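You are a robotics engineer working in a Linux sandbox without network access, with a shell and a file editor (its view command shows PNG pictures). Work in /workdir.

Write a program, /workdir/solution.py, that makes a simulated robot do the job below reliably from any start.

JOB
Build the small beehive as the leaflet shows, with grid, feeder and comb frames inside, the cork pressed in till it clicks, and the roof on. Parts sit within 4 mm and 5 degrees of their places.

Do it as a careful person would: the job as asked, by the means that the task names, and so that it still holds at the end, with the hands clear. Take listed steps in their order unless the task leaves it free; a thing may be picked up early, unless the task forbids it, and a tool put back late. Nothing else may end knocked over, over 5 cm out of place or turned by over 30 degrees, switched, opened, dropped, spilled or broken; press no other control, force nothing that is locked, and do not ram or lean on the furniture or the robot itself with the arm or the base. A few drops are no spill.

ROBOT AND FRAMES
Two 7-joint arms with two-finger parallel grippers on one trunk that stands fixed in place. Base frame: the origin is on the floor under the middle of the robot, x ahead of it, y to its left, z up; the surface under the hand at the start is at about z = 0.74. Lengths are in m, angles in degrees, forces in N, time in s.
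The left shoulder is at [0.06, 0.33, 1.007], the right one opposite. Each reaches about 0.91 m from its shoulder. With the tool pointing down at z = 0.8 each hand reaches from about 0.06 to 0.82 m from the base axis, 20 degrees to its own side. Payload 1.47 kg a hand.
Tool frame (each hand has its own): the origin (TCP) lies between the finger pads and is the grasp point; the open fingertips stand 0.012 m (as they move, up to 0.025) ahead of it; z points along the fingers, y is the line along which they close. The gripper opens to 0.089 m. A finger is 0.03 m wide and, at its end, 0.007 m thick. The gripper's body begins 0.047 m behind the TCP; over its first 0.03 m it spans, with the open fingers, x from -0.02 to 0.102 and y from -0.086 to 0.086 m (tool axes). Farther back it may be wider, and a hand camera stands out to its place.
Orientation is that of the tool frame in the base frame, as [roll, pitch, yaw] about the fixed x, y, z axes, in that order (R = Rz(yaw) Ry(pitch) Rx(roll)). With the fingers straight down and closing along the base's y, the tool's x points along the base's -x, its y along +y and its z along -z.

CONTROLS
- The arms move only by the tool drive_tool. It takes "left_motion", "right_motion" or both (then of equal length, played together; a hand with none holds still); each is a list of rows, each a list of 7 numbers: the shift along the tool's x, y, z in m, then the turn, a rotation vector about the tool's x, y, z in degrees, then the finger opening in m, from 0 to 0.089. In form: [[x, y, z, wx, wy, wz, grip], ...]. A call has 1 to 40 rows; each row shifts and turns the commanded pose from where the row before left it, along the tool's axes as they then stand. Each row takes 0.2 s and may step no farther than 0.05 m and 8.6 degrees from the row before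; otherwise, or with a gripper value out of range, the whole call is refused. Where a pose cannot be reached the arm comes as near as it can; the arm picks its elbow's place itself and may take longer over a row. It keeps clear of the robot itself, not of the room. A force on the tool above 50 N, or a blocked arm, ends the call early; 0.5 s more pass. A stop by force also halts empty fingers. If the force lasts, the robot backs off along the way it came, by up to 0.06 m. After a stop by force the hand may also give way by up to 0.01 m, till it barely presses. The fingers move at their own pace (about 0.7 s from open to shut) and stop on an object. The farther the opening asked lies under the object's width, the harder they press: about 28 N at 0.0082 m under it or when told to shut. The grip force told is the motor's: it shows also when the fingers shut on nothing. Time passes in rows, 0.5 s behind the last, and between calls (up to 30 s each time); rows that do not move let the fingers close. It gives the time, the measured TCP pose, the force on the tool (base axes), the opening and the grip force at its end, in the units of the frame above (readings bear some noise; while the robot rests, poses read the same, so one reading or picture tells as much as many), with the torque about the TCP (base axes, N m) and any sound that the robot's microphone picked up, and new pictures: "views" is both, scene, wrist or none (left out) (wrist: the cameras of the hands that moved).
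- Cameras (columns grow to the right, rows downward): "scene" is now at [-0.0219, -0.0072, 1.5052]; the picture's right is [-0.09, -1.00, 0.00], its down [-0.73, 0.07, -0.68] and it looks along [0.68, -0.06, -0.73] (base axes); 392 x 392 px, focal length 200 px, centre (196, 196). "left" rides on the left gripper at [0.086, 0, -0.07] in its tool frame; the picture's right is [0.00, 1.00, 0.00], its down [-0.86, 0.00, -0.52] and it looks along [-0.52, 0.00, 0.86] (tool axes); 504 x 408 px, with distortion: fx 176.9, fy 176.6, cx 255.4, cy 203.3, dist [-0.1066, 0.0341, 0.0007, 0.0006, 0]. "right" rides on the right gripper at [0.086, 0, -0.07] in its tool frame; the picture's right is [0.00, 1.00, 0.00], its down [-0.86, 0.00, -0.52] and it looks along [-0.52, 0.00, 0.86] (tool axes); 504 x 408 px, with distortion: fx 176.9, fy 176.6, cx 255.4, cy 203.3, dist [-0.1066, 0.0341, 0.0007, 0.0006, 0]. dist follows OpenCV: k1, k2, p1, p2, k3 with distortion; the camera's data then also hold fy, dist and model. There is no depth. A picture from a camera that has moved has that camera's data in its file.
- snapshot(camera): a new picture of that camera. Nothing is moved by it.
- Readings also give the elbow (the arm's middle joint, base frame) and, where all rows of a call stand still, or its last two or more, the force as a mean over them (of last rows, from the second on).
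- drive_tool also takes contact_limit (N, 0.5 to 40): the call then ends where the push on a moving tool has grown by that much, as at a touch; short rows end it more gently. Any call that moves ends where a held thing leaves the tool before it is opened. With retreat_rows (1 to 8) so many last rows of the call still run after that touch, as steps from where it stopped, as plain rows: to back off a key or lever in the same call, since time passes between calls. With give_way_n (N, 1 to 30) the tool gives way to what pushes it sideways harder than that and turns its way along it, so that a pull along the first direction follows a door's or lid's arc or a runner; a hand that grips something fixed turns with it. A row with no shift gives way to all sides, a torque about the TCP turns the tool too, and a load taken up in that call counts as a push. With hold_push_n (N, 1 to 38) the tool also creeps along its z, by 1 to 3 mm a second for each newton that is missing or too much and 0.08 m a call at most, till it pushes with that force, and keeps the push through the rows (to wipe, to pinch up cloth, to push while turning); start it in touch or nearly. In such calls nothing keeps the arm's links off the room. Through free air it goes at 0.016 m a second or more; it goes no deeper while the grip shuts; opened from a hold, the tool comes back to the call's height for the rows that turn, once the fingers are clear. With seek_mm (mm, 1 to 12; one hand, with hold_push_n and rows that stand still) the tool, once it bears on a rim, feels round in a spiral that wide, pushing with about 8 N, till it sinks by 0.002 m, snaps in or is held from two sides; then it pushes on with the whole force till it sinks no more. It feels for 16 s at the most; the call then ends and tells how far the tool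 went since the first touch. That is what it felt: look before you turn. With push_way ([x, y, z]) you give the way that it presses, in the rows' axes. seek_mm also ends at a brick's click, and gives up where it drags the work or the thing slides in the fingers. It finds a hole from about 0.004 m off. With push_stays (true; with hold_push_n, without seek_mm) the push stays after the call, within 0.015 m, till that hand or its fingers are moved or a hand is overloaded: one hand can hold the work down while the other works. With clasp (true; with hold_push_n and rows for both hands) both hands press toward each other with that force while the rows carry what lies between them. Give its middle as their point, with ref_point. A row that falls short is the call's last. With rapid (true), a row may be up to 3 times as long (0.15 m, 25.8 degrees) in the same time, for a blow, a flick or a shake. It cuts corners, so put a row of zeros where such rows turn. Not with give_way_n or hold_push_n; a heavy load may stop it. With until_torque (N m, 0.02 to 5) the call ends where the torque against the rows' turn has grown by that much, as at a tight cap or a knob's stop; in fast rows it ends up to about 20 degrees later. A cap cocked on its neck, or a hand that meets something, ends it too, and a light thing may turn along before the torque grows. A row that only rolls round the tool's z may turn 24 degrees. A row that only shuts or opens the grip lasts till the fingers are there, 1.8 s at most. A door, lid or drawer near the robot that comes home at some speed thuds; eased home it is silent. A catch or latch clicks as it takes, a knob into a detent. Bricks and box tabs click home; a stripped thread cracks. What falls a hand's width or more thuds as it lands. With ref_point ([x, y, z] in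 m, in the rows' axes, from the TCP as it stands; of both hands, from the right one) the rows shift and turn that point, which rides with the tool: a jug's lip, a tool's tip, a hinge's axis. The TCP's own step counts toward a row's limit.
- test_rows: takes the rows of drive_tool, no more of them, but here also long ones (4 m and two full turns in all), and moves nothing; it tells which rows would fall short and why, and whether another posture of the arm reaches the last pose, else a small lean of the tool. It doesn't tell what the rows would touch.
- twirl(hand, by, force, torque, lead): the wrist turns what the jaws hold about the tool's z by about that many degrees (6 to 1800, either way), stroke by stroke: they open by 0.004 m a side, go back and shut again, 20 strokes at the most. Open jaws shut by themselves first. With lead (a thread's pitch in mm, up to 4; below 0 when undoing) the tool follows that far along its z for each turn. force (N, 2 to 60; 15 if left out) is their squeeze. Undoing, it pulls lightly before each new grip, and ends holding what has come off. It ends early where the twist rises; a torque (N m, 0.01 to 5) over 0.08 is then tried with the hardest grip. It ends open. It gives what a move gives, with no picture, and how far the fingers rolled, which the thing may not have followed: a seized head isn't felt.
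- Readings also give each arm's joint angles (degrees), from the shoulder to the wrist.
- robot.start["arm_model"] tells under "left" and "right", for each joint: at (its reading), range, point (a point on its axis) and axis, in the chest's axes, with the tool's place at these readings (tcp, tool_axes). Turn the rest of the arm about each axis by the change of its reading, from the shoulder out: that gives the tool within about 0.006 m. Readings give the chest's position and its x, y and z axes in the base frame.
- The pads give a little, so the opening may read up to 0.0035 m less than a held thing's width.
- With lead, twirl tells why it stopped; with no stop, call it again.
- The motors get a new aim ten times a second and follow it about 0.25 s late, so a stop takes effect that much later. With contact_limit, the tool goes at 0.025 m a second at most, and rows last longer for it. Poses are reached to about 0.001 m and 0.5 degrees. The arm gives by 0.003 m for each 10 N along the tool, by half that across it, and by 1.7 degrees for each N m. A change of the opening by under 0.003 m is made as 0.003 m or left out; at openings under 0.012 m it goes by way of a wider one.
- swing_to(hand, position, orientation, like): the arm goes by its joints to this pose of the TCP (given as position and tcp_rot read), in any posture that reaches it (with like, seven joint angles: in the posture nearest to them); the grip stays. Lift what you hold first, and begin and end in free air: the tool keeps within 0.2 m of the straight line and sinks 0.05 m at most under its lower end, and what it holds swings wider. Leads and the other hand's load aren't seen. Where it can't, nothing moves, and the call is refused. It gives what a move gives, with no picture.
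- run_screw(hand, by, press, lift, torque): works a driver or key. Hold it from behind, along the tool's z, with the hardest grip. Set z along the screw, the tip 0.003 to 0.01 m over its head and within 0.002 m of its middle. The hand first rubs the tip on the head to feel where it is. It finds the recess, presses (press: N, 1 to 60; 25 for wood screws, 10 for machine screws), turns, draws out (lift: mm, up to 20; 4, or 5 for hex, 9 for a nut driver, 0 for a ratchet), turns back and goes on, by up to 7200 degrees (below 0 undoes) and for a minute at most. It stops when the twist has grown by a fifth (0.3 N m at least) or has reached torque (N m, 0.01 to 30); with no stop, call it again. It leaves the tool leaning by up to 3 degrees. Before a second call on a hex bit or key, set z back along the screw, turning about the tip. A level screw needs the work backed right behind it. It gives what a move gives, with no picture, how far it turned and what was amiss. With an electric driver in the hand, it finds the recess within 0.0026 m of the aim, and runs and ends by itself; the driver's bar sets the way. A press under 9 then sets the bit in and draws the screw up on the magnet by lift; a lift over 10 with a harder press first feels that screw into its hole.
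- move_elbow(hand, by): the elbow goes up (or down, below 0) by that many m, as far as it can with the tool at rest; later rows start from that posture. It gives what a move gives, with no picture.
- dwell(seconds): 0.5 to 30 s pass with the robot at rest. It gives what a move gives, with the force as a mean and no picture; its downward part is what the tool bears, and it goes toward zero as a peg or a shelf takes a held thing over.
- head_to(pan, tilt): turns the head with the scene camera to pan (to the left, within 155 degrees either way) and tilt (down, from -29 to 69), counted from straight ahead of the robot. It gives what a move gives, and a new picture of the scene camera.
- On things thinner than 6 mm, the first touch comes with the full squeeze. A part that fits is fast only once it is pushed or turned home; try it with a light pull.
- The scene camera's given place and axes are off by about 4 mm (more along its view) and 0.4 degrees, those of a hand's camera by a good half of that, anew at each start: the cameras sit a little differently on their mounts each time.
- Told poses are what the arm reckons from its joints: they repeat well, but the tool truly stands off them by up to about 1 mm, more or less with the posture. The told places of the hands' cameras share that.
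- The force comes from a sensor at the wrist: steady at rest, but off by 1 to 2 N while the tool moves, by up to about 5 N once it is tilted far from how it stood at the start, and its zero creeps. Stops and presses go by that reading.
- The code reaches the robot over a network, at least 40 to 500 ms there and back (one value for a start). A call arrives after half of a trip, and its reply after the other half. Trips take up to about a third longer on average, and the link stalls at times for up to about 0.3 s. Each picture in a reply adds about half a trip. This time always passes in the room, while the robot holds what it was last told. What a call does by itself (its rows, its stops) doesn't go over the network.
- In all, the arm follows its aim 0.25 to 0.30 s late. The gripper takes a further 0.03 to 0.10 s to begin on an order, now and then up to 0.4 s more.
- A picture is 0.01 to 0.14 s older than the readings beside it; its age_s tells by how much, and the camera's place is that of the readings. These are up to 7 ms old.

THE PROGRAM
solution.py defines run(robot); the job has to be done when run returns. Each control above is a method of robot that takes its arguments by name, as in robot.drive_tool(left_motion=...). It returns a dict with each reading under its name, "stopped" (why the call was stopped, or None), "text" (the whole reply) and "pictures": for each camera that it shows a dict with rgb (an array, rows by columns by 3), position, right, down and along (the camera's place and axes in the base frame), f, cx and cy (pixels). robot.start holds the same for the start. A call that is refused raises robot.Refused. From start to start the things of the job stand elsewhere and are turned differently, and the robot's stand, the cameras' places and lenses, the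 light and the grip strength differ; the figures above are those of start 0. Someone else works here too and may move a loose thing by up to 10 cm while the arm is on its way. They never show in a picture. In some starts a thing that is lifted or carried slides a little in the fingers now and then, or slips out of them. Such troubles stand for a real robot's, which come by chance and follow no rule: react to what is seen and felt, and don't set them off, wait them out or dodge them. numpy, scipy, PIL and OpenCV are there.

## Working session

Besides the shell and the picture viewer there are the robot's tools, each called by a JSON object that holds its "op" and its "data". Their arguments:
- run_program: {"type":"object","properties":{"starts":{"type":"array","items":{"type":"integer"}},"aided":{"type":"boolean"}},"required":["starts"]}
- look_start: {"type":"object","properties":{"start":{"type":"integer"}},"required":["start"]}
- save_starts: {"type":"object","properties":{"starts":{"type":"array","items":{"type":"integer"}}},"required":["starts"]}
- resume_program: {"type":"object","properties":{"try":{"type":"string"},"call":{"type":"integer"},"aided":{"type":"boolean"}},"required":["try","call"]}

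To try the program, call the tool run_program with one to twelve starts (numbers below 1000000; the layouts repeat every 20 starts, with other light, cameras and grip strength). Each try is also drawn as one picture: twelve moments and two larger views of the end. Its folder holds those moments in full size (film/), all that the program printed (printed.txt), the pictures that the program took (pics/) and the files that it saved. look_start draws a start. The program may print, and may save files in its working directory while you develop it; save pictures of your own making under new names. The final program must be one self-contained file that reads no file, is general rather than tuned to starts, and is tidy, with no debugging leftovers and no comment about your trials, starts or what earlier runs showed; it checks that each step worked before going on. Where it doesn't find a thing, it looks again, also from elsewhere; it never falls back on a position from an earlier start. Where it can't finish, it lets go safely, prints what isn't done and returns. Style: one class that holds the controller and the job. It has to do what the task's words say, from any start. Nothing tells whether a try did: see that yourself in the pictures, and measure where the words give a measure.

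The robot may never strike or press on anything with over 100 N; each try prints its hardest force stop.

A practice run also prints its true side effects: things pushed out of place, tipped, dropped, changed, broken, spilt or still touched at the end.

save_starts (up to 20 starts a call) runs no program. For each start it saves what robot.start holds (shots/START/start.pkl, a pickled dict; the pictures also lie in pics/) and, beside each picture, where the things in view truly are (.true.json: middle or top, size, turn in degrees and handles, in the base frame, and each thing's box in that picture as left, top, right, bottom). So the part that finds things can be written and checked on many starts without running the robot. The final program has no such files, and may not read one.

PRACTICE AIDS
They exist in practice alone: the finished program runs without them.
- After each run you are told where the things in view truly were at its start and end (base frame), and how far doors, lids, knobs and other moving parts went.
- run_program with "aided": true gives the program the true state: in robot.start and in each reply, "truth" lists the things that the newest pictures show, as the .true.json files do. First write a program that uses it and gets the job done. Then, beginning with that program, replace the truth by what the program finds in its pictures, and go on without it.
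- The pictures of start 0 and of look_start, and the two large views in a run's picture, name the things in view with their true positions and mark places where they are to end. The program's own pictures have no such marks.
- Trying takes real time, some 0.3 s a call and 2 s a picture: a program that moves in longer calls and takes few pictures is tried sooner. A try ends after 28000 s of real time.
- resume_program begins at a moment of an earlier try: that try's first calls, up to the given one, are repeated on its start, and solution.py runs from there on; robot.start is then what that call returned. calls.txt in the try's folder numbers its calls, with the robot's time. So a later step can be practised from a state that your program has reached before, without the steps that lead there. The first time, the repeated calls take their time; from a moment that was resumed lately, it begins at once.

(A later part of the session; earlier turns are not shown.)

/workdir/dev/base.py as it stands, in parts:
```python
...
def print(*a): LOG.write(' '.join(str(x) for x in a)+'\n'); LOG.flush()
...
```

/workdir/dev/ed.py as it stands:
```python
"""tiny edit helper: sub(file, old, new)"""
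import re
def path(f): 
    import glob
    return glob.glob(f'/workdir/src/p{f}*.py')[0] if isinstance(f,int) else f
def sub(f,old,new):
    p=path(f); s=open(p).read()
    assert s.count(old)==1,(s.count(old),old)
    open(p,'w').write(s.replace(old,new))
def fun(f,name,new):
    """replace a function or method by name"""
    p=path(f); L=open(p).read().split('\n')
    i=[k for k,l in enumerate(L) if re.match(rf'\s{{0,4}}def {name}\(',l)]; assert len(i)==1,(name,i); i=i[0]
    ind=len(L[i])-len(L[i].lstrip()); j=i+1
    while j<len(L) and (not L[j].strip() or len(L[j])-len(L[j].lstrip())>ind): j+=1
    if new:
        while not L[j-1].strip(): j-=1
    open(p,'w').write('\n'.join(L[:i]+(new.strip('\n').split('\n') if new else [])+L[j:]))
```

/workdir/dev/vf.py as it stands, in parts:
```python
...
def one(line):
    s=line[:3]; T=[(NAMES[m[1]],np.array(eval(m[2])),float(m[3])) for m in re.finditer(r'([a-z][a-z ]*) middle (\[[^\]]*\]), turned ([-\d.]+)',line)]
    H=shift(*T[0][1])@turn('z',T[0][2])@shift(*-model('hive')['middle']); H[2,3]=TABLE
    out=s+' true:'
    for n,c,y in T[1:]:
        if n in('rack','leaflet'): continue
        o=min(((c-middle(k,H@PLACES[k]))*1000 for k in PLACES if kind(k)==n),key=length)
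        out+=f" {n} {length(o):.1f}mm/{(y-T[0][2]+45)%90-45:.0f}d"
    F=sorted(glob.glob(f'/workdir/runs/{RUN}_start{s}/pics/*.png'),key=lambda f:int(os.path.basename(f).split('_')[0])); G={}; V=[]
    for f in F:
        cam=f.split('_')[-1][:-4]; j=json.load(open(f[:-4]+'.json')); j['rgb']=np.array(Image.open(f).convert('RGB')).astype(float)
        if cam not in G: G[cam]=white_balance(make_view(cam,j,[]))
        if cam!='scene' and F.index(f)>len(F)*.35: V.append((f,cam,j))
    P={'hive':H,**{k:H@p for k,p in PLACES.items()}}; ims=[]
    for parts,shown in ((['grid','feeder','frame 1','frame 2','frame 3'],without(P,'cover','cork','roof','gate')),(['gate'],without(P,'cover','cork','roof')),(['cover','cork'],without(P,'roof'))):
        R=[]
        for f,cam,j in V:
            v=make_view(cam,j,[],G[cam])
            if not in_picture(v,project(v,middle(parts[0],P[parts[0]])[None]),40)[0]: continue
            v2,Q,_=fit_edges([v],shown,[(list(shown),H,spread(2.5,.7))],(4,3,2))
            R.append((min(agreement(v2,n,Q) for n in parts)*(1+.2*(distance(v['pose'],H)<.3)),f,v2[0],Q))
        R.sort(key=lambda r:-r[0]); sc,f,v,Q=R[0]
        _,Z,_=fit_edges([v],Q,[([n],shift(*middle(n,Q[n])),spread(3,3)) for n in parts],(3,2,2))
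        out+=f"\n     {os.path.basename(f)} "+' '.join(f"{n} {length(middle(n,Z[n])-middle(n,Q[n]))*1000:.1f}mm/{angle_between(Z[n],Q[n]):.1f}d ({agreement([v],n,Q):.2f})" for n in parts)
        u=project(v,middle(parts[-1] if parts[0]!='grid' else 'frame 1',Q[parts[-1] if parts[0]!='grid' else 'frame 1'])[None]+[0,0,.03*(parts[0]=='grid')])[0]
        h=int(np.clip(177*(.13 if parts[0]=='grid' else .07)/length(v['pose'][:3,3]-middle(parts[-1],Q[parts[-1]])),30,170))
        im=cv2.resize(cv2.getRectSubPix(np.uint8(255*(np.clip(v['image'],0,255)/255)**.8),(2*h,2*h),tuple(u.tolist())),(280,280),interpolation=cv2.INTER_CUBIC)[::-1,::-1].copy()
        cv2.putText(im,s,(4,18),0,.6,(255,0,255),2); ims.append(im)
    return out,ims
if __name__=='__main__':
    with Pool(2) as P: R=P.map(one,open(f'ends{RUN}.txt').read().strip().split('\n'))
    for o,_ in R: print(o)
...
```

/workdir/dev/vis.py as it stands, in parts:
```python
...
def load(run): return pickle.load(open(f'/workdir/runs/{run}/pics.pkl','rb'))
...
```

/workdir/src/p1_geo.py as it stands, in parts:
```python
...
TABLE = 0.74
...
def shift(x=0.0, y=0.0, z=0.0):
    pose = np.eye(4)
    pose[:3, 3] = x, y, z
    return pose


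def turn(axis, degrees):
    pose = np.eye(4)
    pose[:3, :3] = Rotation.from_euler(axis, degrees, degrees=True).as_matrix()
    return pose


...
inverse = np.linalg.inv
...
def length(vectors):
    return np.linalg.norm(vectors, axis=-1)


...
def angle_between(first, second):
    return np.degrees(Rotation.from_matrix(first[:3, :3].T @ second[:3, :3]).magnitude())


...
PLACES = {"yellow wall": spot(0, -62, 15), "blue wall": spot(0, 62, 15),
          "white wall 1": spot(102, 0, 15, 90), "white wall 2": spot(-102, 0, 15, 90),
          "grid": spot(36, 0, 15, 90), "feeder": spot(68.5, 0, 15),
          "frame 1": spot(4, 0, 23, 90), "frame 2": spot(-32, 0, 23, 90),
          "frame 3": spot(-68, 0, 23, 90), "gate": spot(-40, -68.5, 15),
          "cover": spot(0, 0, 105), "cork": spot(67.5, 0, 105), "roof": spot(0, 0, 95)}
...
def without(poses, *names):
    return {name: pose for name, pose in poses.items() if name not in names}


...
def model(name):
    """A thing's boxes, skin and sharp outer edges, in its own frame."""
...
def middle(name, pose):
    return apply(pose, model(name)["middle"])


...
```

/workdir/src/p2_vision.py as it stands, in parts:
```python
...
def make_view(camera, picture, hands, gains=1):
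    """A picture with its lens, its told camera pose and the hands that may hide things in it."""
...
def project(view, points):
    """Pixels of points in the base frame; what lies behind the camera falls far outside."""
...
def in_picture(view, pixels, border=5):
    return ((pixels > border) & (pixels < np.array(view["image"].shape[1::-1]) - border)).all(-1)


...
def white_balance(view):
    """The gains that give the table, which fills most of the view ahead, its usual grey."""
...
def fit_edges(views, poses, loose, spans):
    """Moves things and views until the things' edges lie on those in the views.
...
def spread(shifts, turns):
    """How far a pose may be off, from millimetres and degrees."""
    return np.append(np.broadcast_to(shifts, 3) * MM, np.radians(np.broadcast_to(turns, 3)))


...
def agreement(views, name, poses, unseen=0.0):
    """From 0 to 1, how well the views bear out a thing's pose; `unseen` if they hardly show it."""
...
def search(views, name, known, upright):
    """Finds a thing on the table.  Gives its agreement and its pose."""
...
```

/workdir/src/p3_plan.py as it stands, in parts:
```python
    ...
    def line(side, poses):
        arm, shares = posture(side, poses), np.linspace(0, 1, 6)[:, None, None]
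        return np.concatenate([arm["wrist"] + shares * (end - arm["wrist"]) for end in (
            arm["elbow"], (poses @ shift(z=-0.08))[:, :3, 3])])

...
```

```bash
kill -- -$(cat /tmp/bash_jobs.1000/023a65fd5495/pid); sleep 1; cd /workdir/dev; export OMP_NUM_THREADS=1 OPENBLAS_NUM_THREADS=1 PYTHONPATH=.:$PYTHONPATH; python3 - <<'E'
from ed import *
sub('vf.py',".convert('RGB')).astype(float)",".convert('RGB'))")
sub('vf.py',"f,v2[0],Q))\n","f,v2[0],Q)); R=[max(R,key=lambda r:r[0])]\n")
E
time timeout 560 python3 vf.py 059
```

```text
421 true: yellow wall 0.8mm/0d white wall 0.5mm/0d white wall 0.4mm/0d gate 0.3mm/0d roof 2.2mm/0d
     416_right.png grid 0.4mm/0.8d (1.00) feeder 0.8mm/0.5d (0.89) frame 1 1.7mm/2.0d (0.50) frame 2 3.2mm/0.5d (1.00) frame 3 4.5mm/1.7d (0.50)
     486_right.png gate 1.9mm/0.7d (0.95)
     491_right.png cover 0.2mm/0.3d (0.87) cork 0.7mm/0.7d (0.90)
422 true: yellow wall 1.2mm/0d white wall 0.7mm/0d white wall 0.9mm/0d gate 1.2mm/0d roof 1.1mm/0d
     630_right.png grid 1.5mm/1.1d (0.84) feeder 0.7mm/0.5d (0.78) frame 1 1.2mm/3.1d (0.93) frame 2 1.1mm/3.6d (0.73) frame 3 1.1mm/3.2d (0.97)
     591_right.png gate 0.9mm/1.5d (0.88)
     737_right.png cover 0.3mm/0.5d (0.91) cork 1.8mm/0.6d (0.71)
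423 true: yellow wall 1.3mm/0d white wall 2.3mm/0d white wall 0.8mm/0d gate 0.5mm/0d roof 1.2mm/0d
     394_right.png grid 1.3mm/1.8d (0.79) feeder 1.0mm/0.6d (0.84) frame 1 2.4mm/2.5d (0.43) frame 2 3.9mm/0.6d (0.83) frame 3 3.5mm/1.9d (0.55)
     403_right.png gate 0.4mm/0.2d (1.00)
     466_right.png cover 0.4mm/0.3d (0.89) cork 1.4mm/0.9d (0.79)
424 true: yellow wall 1.2mm/0d blue wall 1.8mm/0d white wall 1.0mm/0d gate 0.4mm/0d roof 1.1mm/0d
     447_left.png grid 0.6mm/1.5d (0.96) feeder 1.4mm/1.2d (0.84) frame 1 2.4mm/2.3d (0.71) frame 2 1.1mm/1.4d (0.66) frame 3 1.6mm/1.9d (0.76)
     456_right.png gate 0.6mm/0.3d (1.00)
     559_left.png cover 0.4mm/0.3d (0.84) cork 1.0mm/0.2d (0.90)
425 true: yellow wall 0.7mm/0d blue wall 0.3mm/0d white wall 0.6mm/0d gate 1.5mm/0d roof 0.7mm/0d
     470_left.png grid 2.4mm/1.4d (0.75) feeder 0.1mm/0.5d (0.90) frame 1 0.4mm/3.2d (0.91) frame 2 1.3mm/2.7d (0.78) frame 3 0.7mm/2.2d (0.89)
     478_right.png gate 0.6mm/0.3d (0.95)
     549_left.png cover 0.5mm/0.4d (0.89) cork 1.2mm/0.8d (0.88)
426 true: yellow wall 0.5mm/0d white wall 1.5mm/0d gate 0.5mm/0d roof 1.6mm/0d
     524_left.png grid 1.9mm/3.8d (0.64) feeder 1.1mm/0.4d (0.90) frame 1 1.8mm/2.9d (0.78) frame 2 1.1mm/1.0d (0.93) frame 3 2.2mm/3.2d (0.68)
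     685_right.png gate 1.0mm/1.5d (0.84)
     711_left.png cover 0.7mm/0.1d (0.87) cork 0.6mm/0.3d (0.85)
427 true: yellow wall 0.8mm/0d blue wall 0.5mm/0d white wall 0.7mm/0d gate 0.3mm/0d roof 1.5mm/0d
     514_left.png grid 2.3mm/1.9d (0.76) feeder 2.6mm/0.7d (0.75) frame 1 0.9mm/2.3d (0.60) frame 2 0.9mm/2.3d (0.83) frame 3 0.7mm/1.5d (0.89)
     564_right.png gate 1.8mm/1.6d (0.78)
     632_right.png cover 0.3mm/0.3d (0.95) cork 1.0mm/0.4d (0.87)
428 true: yellow wall 1.7mm/0d blue wall 0.3mm/0d gate 1.1mm/0d roof 1.3mm/0d
     556_left.png grid 0.9mm/0.7d (0.97) feeder 0.7mm/0.3d (0.91) frame 1 0.2mm/0.3d (0.90) frame 2 0.2mm/0.6d (0.93) frame 3 0.3mm/0.6d (0.97)
     739_left.png gate 0.6mm/0.3d (0.90)
     739_left.png cover 0.4mm/0.4d (0.87) cork 1.9mm/0.4d (0.77)
429 true: yellow wall 1.4mm/0d white wall 1.3mm/0d gate 1.6mm/0d roof 1.7mm/0d
     381_left.png grid 0.7mm/1.2d (0.76) feeder 1.4mm/0.6d (0.64) frame 1 1.0mm/1.6d (0.61) frame 2 1.0mm/0.8d (0.60) frame 3 0.6mm/0.3d (0.61)
     406_right.png gate 1.1mm/0.9d (0.80)
     483_right.png cover 0.6mm/0.4d (0.92) cork 1.2mm/0.7d (0.92)
real	2m13.944s
user	4m6.852s
sys	0m6.354s
```

View /workdir/view/a.png

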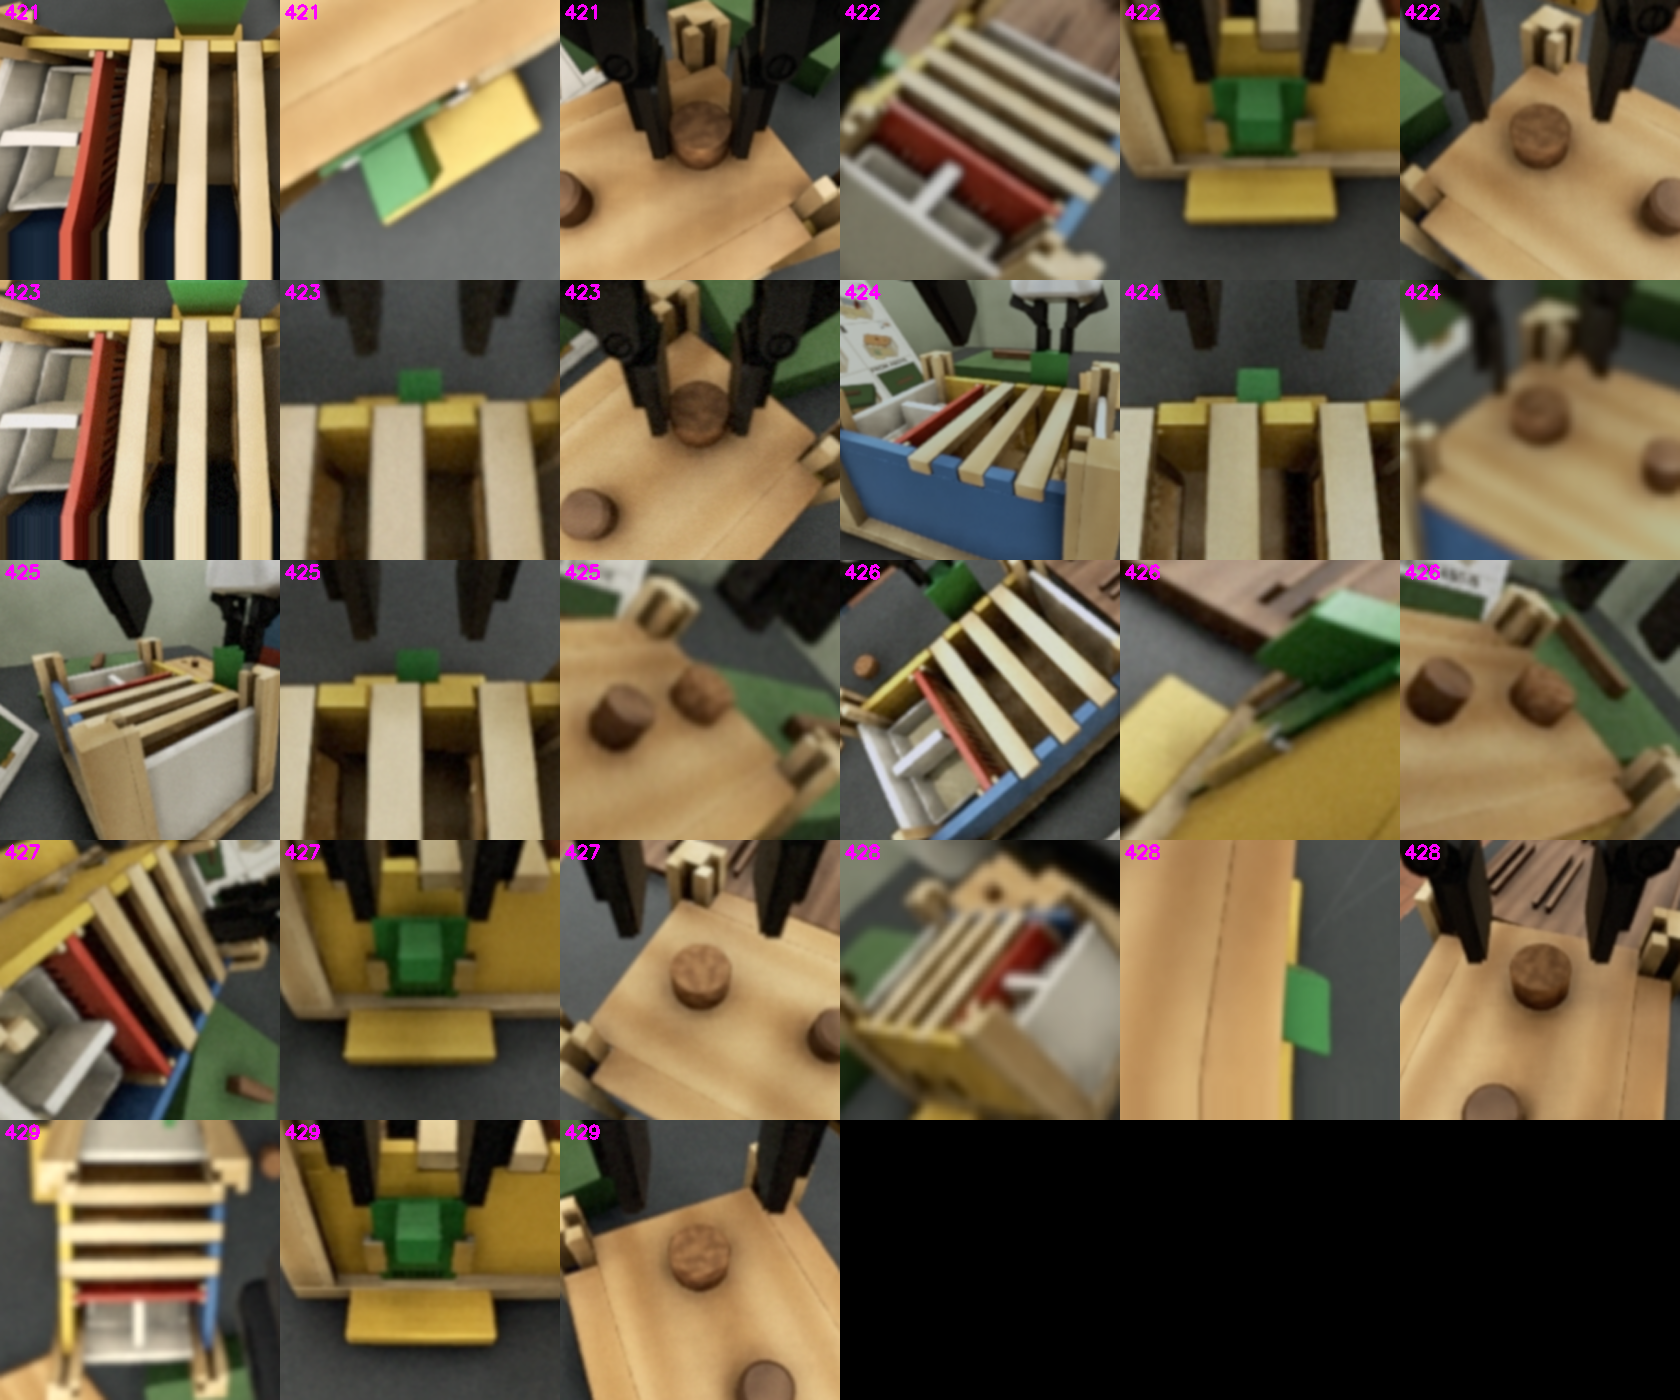

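```bash
cd /workdir/dev; export OMP_NUM_THREADS=1 OPENBLAS_NUM_THREADS=1 PYTHONPATH=.:$PYTHONPATH; cat > vg.py <<'E'
"""vg.py RUN start..: inner parts fitted jointly to all pictures that show the filled hive"""
from tr import *
import re,os
from multiprocessing import Pool
from PIL import Image
RUN=sys.argv[1]
def one(line):
    s=line[:3]; m=re.search(r'middle (\[[^\]]*\]), turned ([-\d.]+)',line)
    H=shift(*eval(m[1]))@turn('z',float(m[2]))@shift(*-model('hive')['middle']); H[2,3]=TABLE
    F=sorted(glob.glob(f'/workdir/runs/{RUN}_start{s}/pics/*.png'),key=lambda f:int(os.path.basename(f).split('_')[0])); G={}; R=[]
    parts=['grid','feeder','frame 1','frame 2','frame 3']; P={'hive':H,**without({k:H@p for k,p in PLACES.items()},'cover','cork','roof','gate')}
    for f in F:
        cam=f.split('_')[-1][:-4]; j=json.load(open(f[:-4]+'.json')); j['rgb']=np.array(Image.open(f).convert('RGB'))
        if cam not in G: G[cam]=white_balance(make_view(cam,j,[]))
        if cam=='scene' or F.index(f)<len(F)*.35: continue
        v=make_view(cam,j,[],G[cam])
        if not in_picture(v,project(v,middle('frame 2',P['frame 2'])[None]),30)[0]: continue
        _,Q,_=fit_edges([v],P,[(list(P),H,spread(2.5,.7))],(4,3,2))
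        v['pose']=H@inverse(Q['hive'])@v['pose']
        R.append((min(agreement([v],n,P) for n in parts[2:]),os.path.basename(f)[:-4],v)); R=sorted(R,key=lambda r:-r[0])[:6]
    R=[r for r in R if r[0]>.4]; V=[r[2] for r in R]
    V,Z,_=fit_edges(V,P,[([n],shift(*middle(n,P[n])),spread(3,3)) for n in parts]+[([k],None,spread(1,.2)) for k in range(len(V))]+[([n],P[n],spread(.01,.01)) for n in P if n not in parts],(4,3,2,2))
    return f"{s} {[r[1] for r in R]}\n    "+' '.join(f"{n} {length(middle(n,Z[n])-middle(n,P[n]))*1000:.1f}mm/{angle_between(Z[n],P[n]):.1f}d ({agreement(V,n,Z):.2f})" for n in parts)
if __name__=='__main__':
    with Pool(2) as P:
        for o in P.imap(one,[l for l in open(f'ends{RUN}.txt').read().strip().split('\n') if len(sys.argv)<3 or l[:3] in sys.argv]): print(o,flush=True)
E
time timeout 560 python3 vg.py 059
```

```text
421 ['396_left', '427_right', '422_left', '416_right', '400_left', '432_left']
    grid 1.1mm/1.2d (0.68) feeder 2.4mm/0.8d (0.77) frame 1 0.6mm/0.3d (0.55) frame 2 0.8mm/0.8d (0.74) frame 3 1.8mm/1.9d (0.74)
422 ['628_right', '634_right', '614_left', '630_right', '534_right', '577_left']
    grid 2.9mm/2.8d (0.76) feeder 2.2mm/0.7d (0.63) frame 1 1.3mm/3.6d (0.75) frame 2 1.2mm/4.1d (0.86) frame 3 0.8mm/3.8d (0.89)
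423 ['351_left', '404_left', '395_left', '347_left', '394_right', '399_right']
    grid 1.4mm/1.9d (0.34) feeder 1.7mm/0.7d (0.57) frame 1 2.9mm/2.2d (0.58) frame 2 1.6mm/2.1d (0.76) frame 3 1.3mm/1.8d (0.68)
424 ['425_left', '356_right', '486_right', '447_left', '401_right', '457_left']
    grid 0.8mm/1.9d (0.90) feeder 1.8mm/1.3d (0.86) frame 1 3.0mm/2.8d (0.82) frame 2 1.6mm/1.5d (0.72) frame 3 1.4mm/1.9d (0.79)
425 ['451_left', '455_left', '470_left', '475_left', '479_left', '429_left']
    grid 3.5mm/4.8d (0.62) feeder 0.6mm/0.9d (0.71) frame 1 1.0mm/3.5d (0.90) frame 2 0.6mm/2.8d (0.96) frame 3 3.5mm/2.9d (0.86)
426 ['502_left', '506_left', '553_left', '595_left', '524_left', '529_left']
    grid 1.6mm/0.9d (0.98) feeder 2.1mm/0.6d (0.92) frame 1 2.1mm/2.6d (0.90) frame 2 1.7mm/1.0d (0.97) frame 3 1.8mm/3.4d (0.96)
427 ['565_left', '556_left', '514_left', '480_left']
    grid 2.6mm/2.6d (0.95) feeder 1.6mm/1.1d (0.77) frame 1 1.5mm/3.5d (0.78) frame 2 1.8mm/3.4d (0.81) frame 3 1.1mm/2.3d (0.67)
428 ['556_left', '619_left', '515_left', '552_left', '469_left', '522_right']
    grid 1.3mm/0.9d (0.94) feeder 1.5mm/1.1d (0.79) frame 1 1.1mm/1.9d (0.87) frame 2 0.7mm/1.5d (0.91) frame 3 0.4mm/1.7d (0.90)
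429 ['356_left', '381_left', '377_left', '378_right', '403_left', '407_left']
    grid 1.0mm/2.0d (0.86) feeder 2.2mm/1.5d (0.74) frame 1 1.8mm/2.3d (0.73) frame 2 2.7mm/3.5d (0.75) frame 3 3.8mm/5.5d (0.82)
real	0m49.630s
user	1m34.454s
sys	0m2.492s
```

```bash
cd /workdir; python3 - <<'E'
import glob,re,collections,numpy as np
D=collections.defaultdict(list)
for f in sorted(glob.glob('runs/0[45]*/log.txt')):
    for l in open(f):
        m=re.search(r'INPLACE (.*) True .*truth \[([^\]]*)\] yaw (\S+) tilt (\S+)',l)
        if m: D[m[1].rstrip(' 123')].append((np.linalg.norm(np.array(m[2].split(),float)),abs(float(m[3])),0 if m[4]=='None' else float(m[4]),f[5:17]))
for k,v in D.items():
    a=np.array([x[:3] for x in v]); print(k,len(v),'median',np.median(a,0).round(1),'max',a.max(0).round(1),[ (round(x[0],1),x[1],x[2],x[3]) for x in v if x[0]>4 or (x[1]>4 and k!='cork') or 4<x[2]<176][:4])
E
cd dev; python3 - <<'E'
import cv2,numpy as np
ims=[cv2.imread(f'/workdir/runs/059_start429/pics/{n}.png')[::-1,::-1] for n in('356_left','403_left','407_left')]
cv2.imwrite('/workdir/view/a.png',np.hstack(ims))
E
```

```text
cork 41 median [ 1. 27.  0.] max [ 2. 45.  0.] []
yellow wall 47 median [0.8 0.  0. ] max [1.9 1.  0. ] []
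blue wall 47 median [0.8 0.  0. ] max [1.6 1.  0. ] []
white wall 93 median [0.8 0.  0. ] max [  1.7   1.  180. ] []
grid 46 median [1.3 0.  0. ] max [2.4 1.  0. ] []
feeder 45 median [1.1 0.  0. ] max [2.1 1.  0. ] []
frame 135 median [1.2 0.  0. ] max [2.7 2.  0. ] []
gate 49 median [1. 0. 1.] max [2.5 1.  2. ] []
cover 46 median [1.3 0.  0. ] max [2. 1. 0.] []
roof 41 median [1.2 0.  0. ] max [2.4 1.  0. ] []
```

View /workdir/view/a.png

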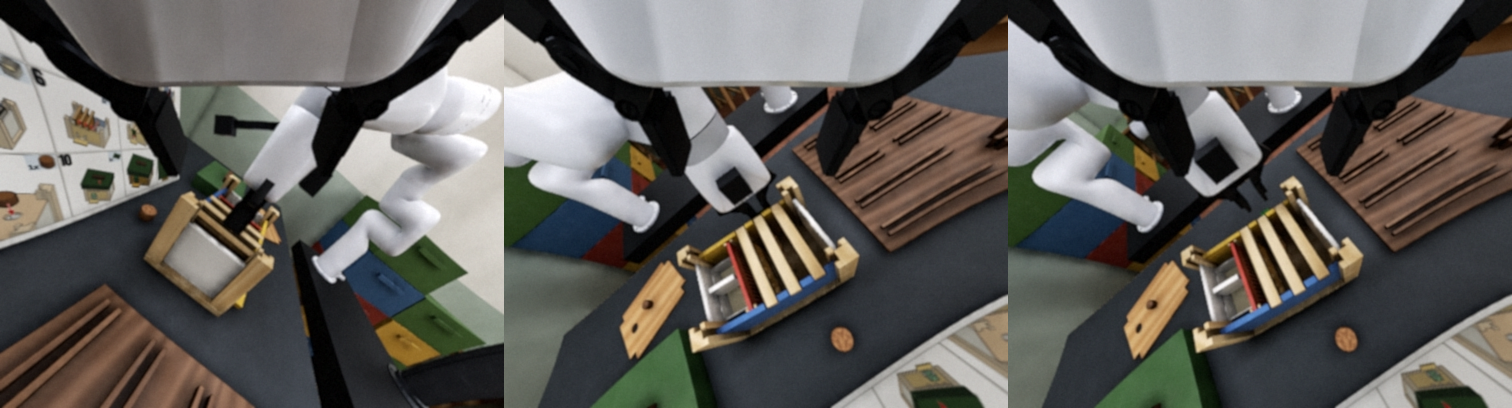

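```bash
cd /workdir; python3 - <<'E'
import glob,os,cv2,numpy as np,json
F=sorted(glob.glob('runs/059_start420/pics/*.png'),key=lambda f:int(os.path.basename(f).split('_')[0]))
S=[f for f in F if 'scene' in f]
S=[f for i,f in enumerate(S) if i==len(S)-1 or int(os.path.basename(S[i+1]).split('_')[0])-int(os.path.basename(f).split('_')[0])>1]
print([os.path.basename(f)[:-10] for f in S])
ims=[]
for f in S:
    im=cv2.resize(cv2.imread(f)[130:250,80:250],None,fx=2,fy=2,interpolation=cv2.INTER_CUBIC); cv2.putText(im,os.path.basename(f)[:-10],(4,18),0,.6,(255,0,255),2); ims.append(im)
while len(ims)%5: ims.append(ims[0]*0)
cv2.imwrite('view/a.png',np.vstack([np.hstack(ims[i:i+5]) for i in range(0,len(ims),5)]))
E
```

```text
['000', '005', '064', '116', '163', '253', '402', '444', '486', '527', '556', '596', '637', '678', '719', '760', '802']
```

View /workdir/view/a.png

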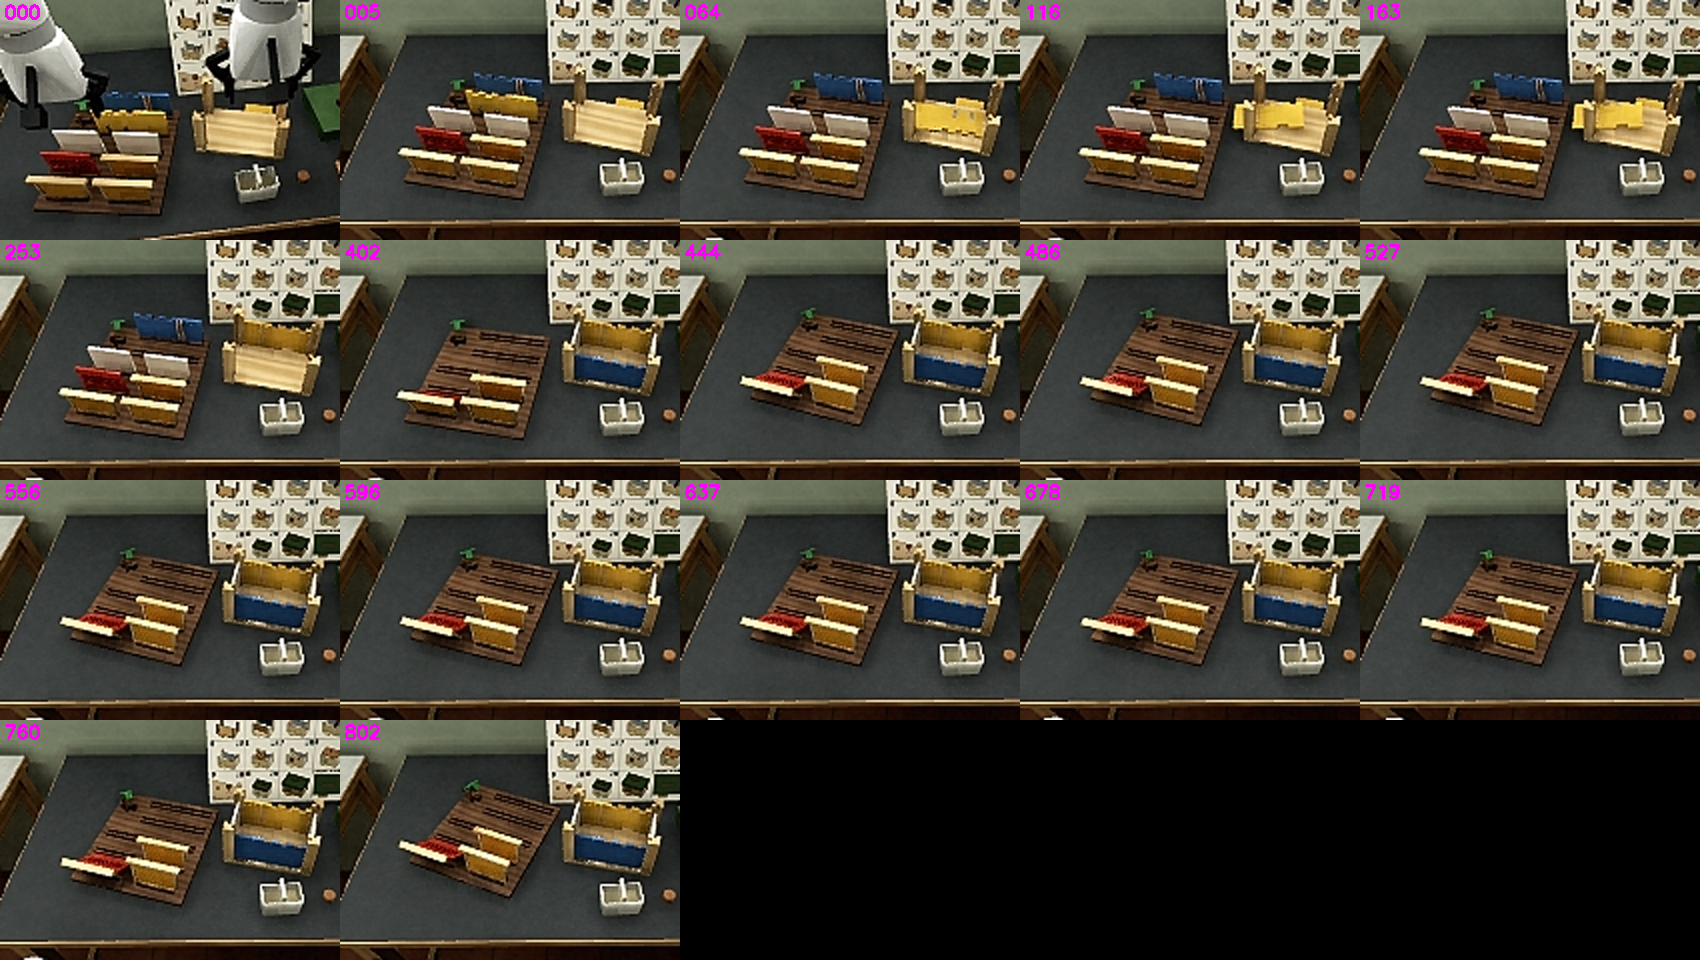

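```bash
cd /workdir; sed -n 1,455p src/p3_plan.py | grep -n "^def \|^[A-Z_]* = " ; sed -n '/^def access/,/^def raking_poses/p' src/p3_plan.py; grep -n "^SLOTS" -B1 -A4 src/p1_geo.py
```

```text
4:WRIST_RADIUS = 0.09
5:UP = np.array([0.0, 0.0, 1.0])
6:REACH_MARGIN = 0.006
7:BACK_LEAN = 42
8:CRUISE = 1.06
9:CARRY = TABLE + 0.17
10:RUN_IN = 0.037
11:SCOOP = 38
12:RAKE = 0.013
13:STRADDLE = 0.086
14:IN_LINE = np.cos(np.radians(30))
15:DOUBT = 10
16:DRAW = shift(x=-0.04)
17:MEETING_PLACES = np.array([(0.48 + x, y, CRUISE - 0.01) for x in (0, -0.04, 0.04, 0.08, 0.12)
19:CAMERA = shift(0.086, 0, -0.07) @ turn("y", -31.1)
20:TABLE_TOP = shift(z=TABLE), np.array([[[0.0, 1.3], [-1.0, 1.0], [-0.1, 0.0]]])
26:def holds(xs, ys, zs, way, width, depths):
31:def plate_holds(xs, height, thickness):
38:HOLDS = {
55:RESCUE_HOLDS = {
78:CORK_AXIS = np.array([[[0, 0], [0, 0], [8, 24]]]) * MM
80:TWINS = {"white wall": (0, 180), "grid": (0, 180), "frame": (0, 180), "feeder": (0, 180),
83:ENTRIES = {"yellow wall": [120], "blue wall": [120], "white wall": [120], "grid": [90],
91:def shoulder(hand):
95:def angle_about(axis, first, second):
99:def posture(hand, tools):
122:def strain(hand, tools, margin=REACH_MARGIN):
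133:def wrist_room(hand, tools, bodies):
142:def tilt(poses):
147:def has_fallen(pose):
152:def stands_on(name, base, poses):
158:def within_reach(hand, tools):
169:def climb(hand, tools, count=10, height=CRUISE):
178:def stages(hand, start, joints, goal, stride):
192:def carrying_height(name, tools, in_hand):
198:def low_route(hand, name, in_hand, stops, poses):
216:def round_the_corner(poses, tool, target):
223:def leaned(lean):
228:def allowance(lean):
233:def opening_for(name, grip, poses):
241:def perch(hand, tool, poses):
247:def close_ups(name, poses):
260:def rolled(tool, side, angle, push):
266:def above(name, place, height):
272:def hover(name, place):
279:def grip_choices(name, fallen=False):
299:def resemblance(tools, tool):
305:def is_firm(name, grip):
309:def hand_sweep(grip):
315:def hand_over_cost(giver, taker, room):
323:def relay(hand, choices, onward):
339:def access(hand, name, choices, bodies, pose, start, lean=0):
374:def plan_move(name, poses, place, held=None, shunned=()):
435:def post_grip(name, poses):
446:def elbow_room(places, table, poses):
454:def raking_poses(points):
def access(hand, name, choices, bodies, pose, start, lean=0):
    """For each grip, the cost of holding a part at `pose`, of moving it straight between there
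    and `start`, and of climbing from `start`."""
    grips, widths, costs = choices
    tools, starts = (at @ grips @ leaned(lean) for at in (pose, start))
    costs = costs + (tilt(tools) / 30) ** 2 + min(abs(lean), 8)
    costs += np.maximum(strain(hand, tools), strain(hand, starts))
    approach = climb(hand, shift(z=0.055) @ starts @ shift(z=-0.05), 4)
    approach[0] = tools @ shift(z=-RUN_IN)
    costs[strain(hand, approach, margin=4 * MM).max(0) == np.inf] = np.inf
    costs[wrist_room(hand, tools, bodies) < 0] = np.inf
    if abs(lean) == SCOOP:
        room = gap(grips @ leaned(lean), hand_boxes(widths.min() + allowance(lean)), np.eye(4),
                   model(name)["cores"])
        costs[(widths > 0.01) | (room < 1.5 * MM)] = np.inf
    for index in np.flatnonzero((widths > STRADDLE) & (costs < np.inf)):
        first = shift(z=0.02) @ rolled(tools[index], np.sign(grips[index, 2, 1]), 8, -5)
        last = rolled(tools[index], np.sign(grips[index, 2, 1]), -8, 10)
        costs[index] += strain(hand, np.array([first, last]), margin=4 * MM).max() / 4
    lies_flat = abs(pose[2, 1]) > 0.97
    costs[tilt(tools) > np.where(widths > STRADDLE, 18 * lies_flat - 1,
                                 95 if has_fallen(pose) else 62)] = np.inf
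    for width in set(widths[costs < np.inf]):
        chosen = (costs < np.inf) & (widths == width)
        way = climb(hand, starts[chosen], 6)
        hand_room = clearance([tools[chosen], tools[chosen] @ shift(z=-0.05), *way[:4]],
                              hand_boxes(min(width + allowance(lean) - 4 * MM, WIDE_OPEN)), bodies)
        hand_room = np.minimum(hand_room.reshape(6, -1).min(0),
                               gap(tools[chosen], hand_boxes(width), *TABLE_TOP) + 0.3 * MM)
        part_room = clearance(way[1:5] @ inverse(grips[chosen]), model(name)["cores"], bodies)
        costs[chosen] += np.where((hand_room > 1 * MM) & (part_room.reshape(4, -1).min(0) > 0),
                                  np.maximum(1 - hand_room / (8 * MM), 0), np.inf)
    return costs


def plan_move(name, poses, place, held=None, shunned=()):
    """The easiest way to bring a part to `place` on the hive, from where it lies or from the grip
    `held`: one grip, or two with a hand-over between them, which others may have to follow.
    Tool poses near the `shunned` ones are avoided."""
    bodies, firm = opaque(without(poses, name)), grip_choices(kind(name))
    makeshift = not is_firm(name, held) if held else has_fallen(poses[name])
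    choices = grip_choices(kind(name), makeshift)
    if held:
        present = held.pose, held.width, np.inf if makeshift else 0
        firm, choices = ([np.concatenate([[own], column]) for own, column in zip(present, table)]
                         for table in (firm, choices))
    (grips, widths, _), count = choices, len(firm[0])
    indices = np.arange(len(grips))
    fresh = np.where((indices >= bool(held)) & (widths < 0.07), 0, np.inf)
    leans, picks, puts = (0, 3, -3) + (SCOOP, -SCOOP) * (len(grips) > count), {}, {}
    places = [place @ turn("z", twin) for twin in TWINS.get(kind(name), [0])]
    for hand in HANDS:
        if held:
            picks[hand] = np.where((indices == 0) & (hand == held.hand), 0, np.inf)[None]
        else:
            picks[hand] = np.array([access(hand, name, choices, bodies, poses[name],
                                           shift(z=0.015) @ poses[name], lean) for lean in leans])
            failures = sum(resemblance(poses[name] @ grips, tool) for tool in shunned)
            picks[hand] += np.where(failures < 2.5, 3 * failures, np.inf)
        puts[hand] = np.array([access(hand, name, firm, bodies, poses["hive"] @ twin,
                                      poses["hive"] @ hover(name, twin)) for twin in places])

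    def grip(hand, index, picked):
        return Grip(hand, grips[index], widths[index],
                    picked * leans[picks[hand][:, index].argmin()])

    best, onward = Plan(np.inf, [], place), {}
    for hand in HANDS:
        rolls = posture(hand, np.array([poses[name], *poses["hive"] @ places])[:, None]
                        @ firm[0])["joints"][..., 6]
        costs = picks[hand].min(0)[:count] + puts[hand] + ((rolls[1:] - rolls[0]) / 250) ** 2
        twin, index = np.unravel_index(costs.argmin(), costs.shape)
        if costs.min() < best.cost:
            best = Plan(costs.min(), [grip(hand, index, True)], places[twin])
        onward[hand] = np.r_[puts[hand].min(0), np.full(len(grips) - count, np.inf)] + fresh
    for further in range(3):
        if further:
            if best.cost <= 12 + np.min([*picks.values()]) + np.min([*onward.values()]):
                break
            onward = {hand: relay(hand, (grips, widths, choices[2] + fresh), onward[OTHER[hand]])
                      for hand in HANDS}
        for hand in HANDS:
            firsts = np.flatnonzero(picks[hand].min(0) < best.cost)
            costs = picks[hand].min(0)[firsts, None] + 5 + onward[OTHER[hand]]
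            costs[np.abs(grips[firsts, :3, 2] @ grips[:, :3, 2].T) > IN_LINE] = np.inf
            order = zip(*np.unravel_index(np.argsort(costs, None)[:4000], costs.shape))
            for rank, (row, second) in enumerate(order):
                if costs[row, second] + rank / 300 >= best.cost:
                    break
                pair = [grip(hand, firsts[row], True), grip(OTHER[hand], second, False)]
                cost = costs[row, second] + hand_over_cost(*pair, 3 * MM)
                if cost < best.cost:
                    best = Plan(cost, pair, place)
    return best


def post_grip(name, poses):
    """The easiest grip on a post of the hive floor or the rack; None if there is none."""
    grips, widths, _ = grip_choices(name)
    tools = poses[name] @ grips
    room = clearance(tools, hand_boxes(widths[0] + 0.01), opaque(poses))
    costs = np.array([np.where(room > 2 * MM, strain(hand, tools) + (tilt(tools) / 30) ** 2, np.inf)
                      for hand in HANDS])
    side, index = np.unravel_index(costs.argmin(), costs.shape)
    return Grip(HANDS[side], grips[index], widths[index], 0) if costs.min() < np.inf else None


def elbow_room(places, table, poses):
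    """How far each place on the table is from the table's edge and from the things on it."""
    edges = ConvexHull(table[:, :2]).equations
    things = np.vstack([apply(pose, model(name)["skin"][0]) for name, pose in poses.items()])
    return np.minimum(-(places[:, :2] @ edges[:, :2].T + edges[:, 2]).max(1),
                      cdist(places[:, :2], things[:, :2]).min(1))


def raking_poses(points):
151-# Where the panels stand on the rack, and where each part belongs on the hive floor, step by step.
152:SLOTS = {"yellow wall": (40, 70), "blue wall": (40, 135), "white wall 1": (74, 0),
153-         "white wall 2": (-74, 0), "grid": (-74, -66), "frame 1": (74, -66),
154-         "frame 2": (74, -132), "frame 3": (-74, -132)}
155-PLACES = {"yellow wall": spot(0, -62, 15), "blue wall": spot(0, 62, 15),
156-          "white wall 1": spot(102, 0, 15, 90), "white wall 2": spot(-102, 0, 15, 90),
```

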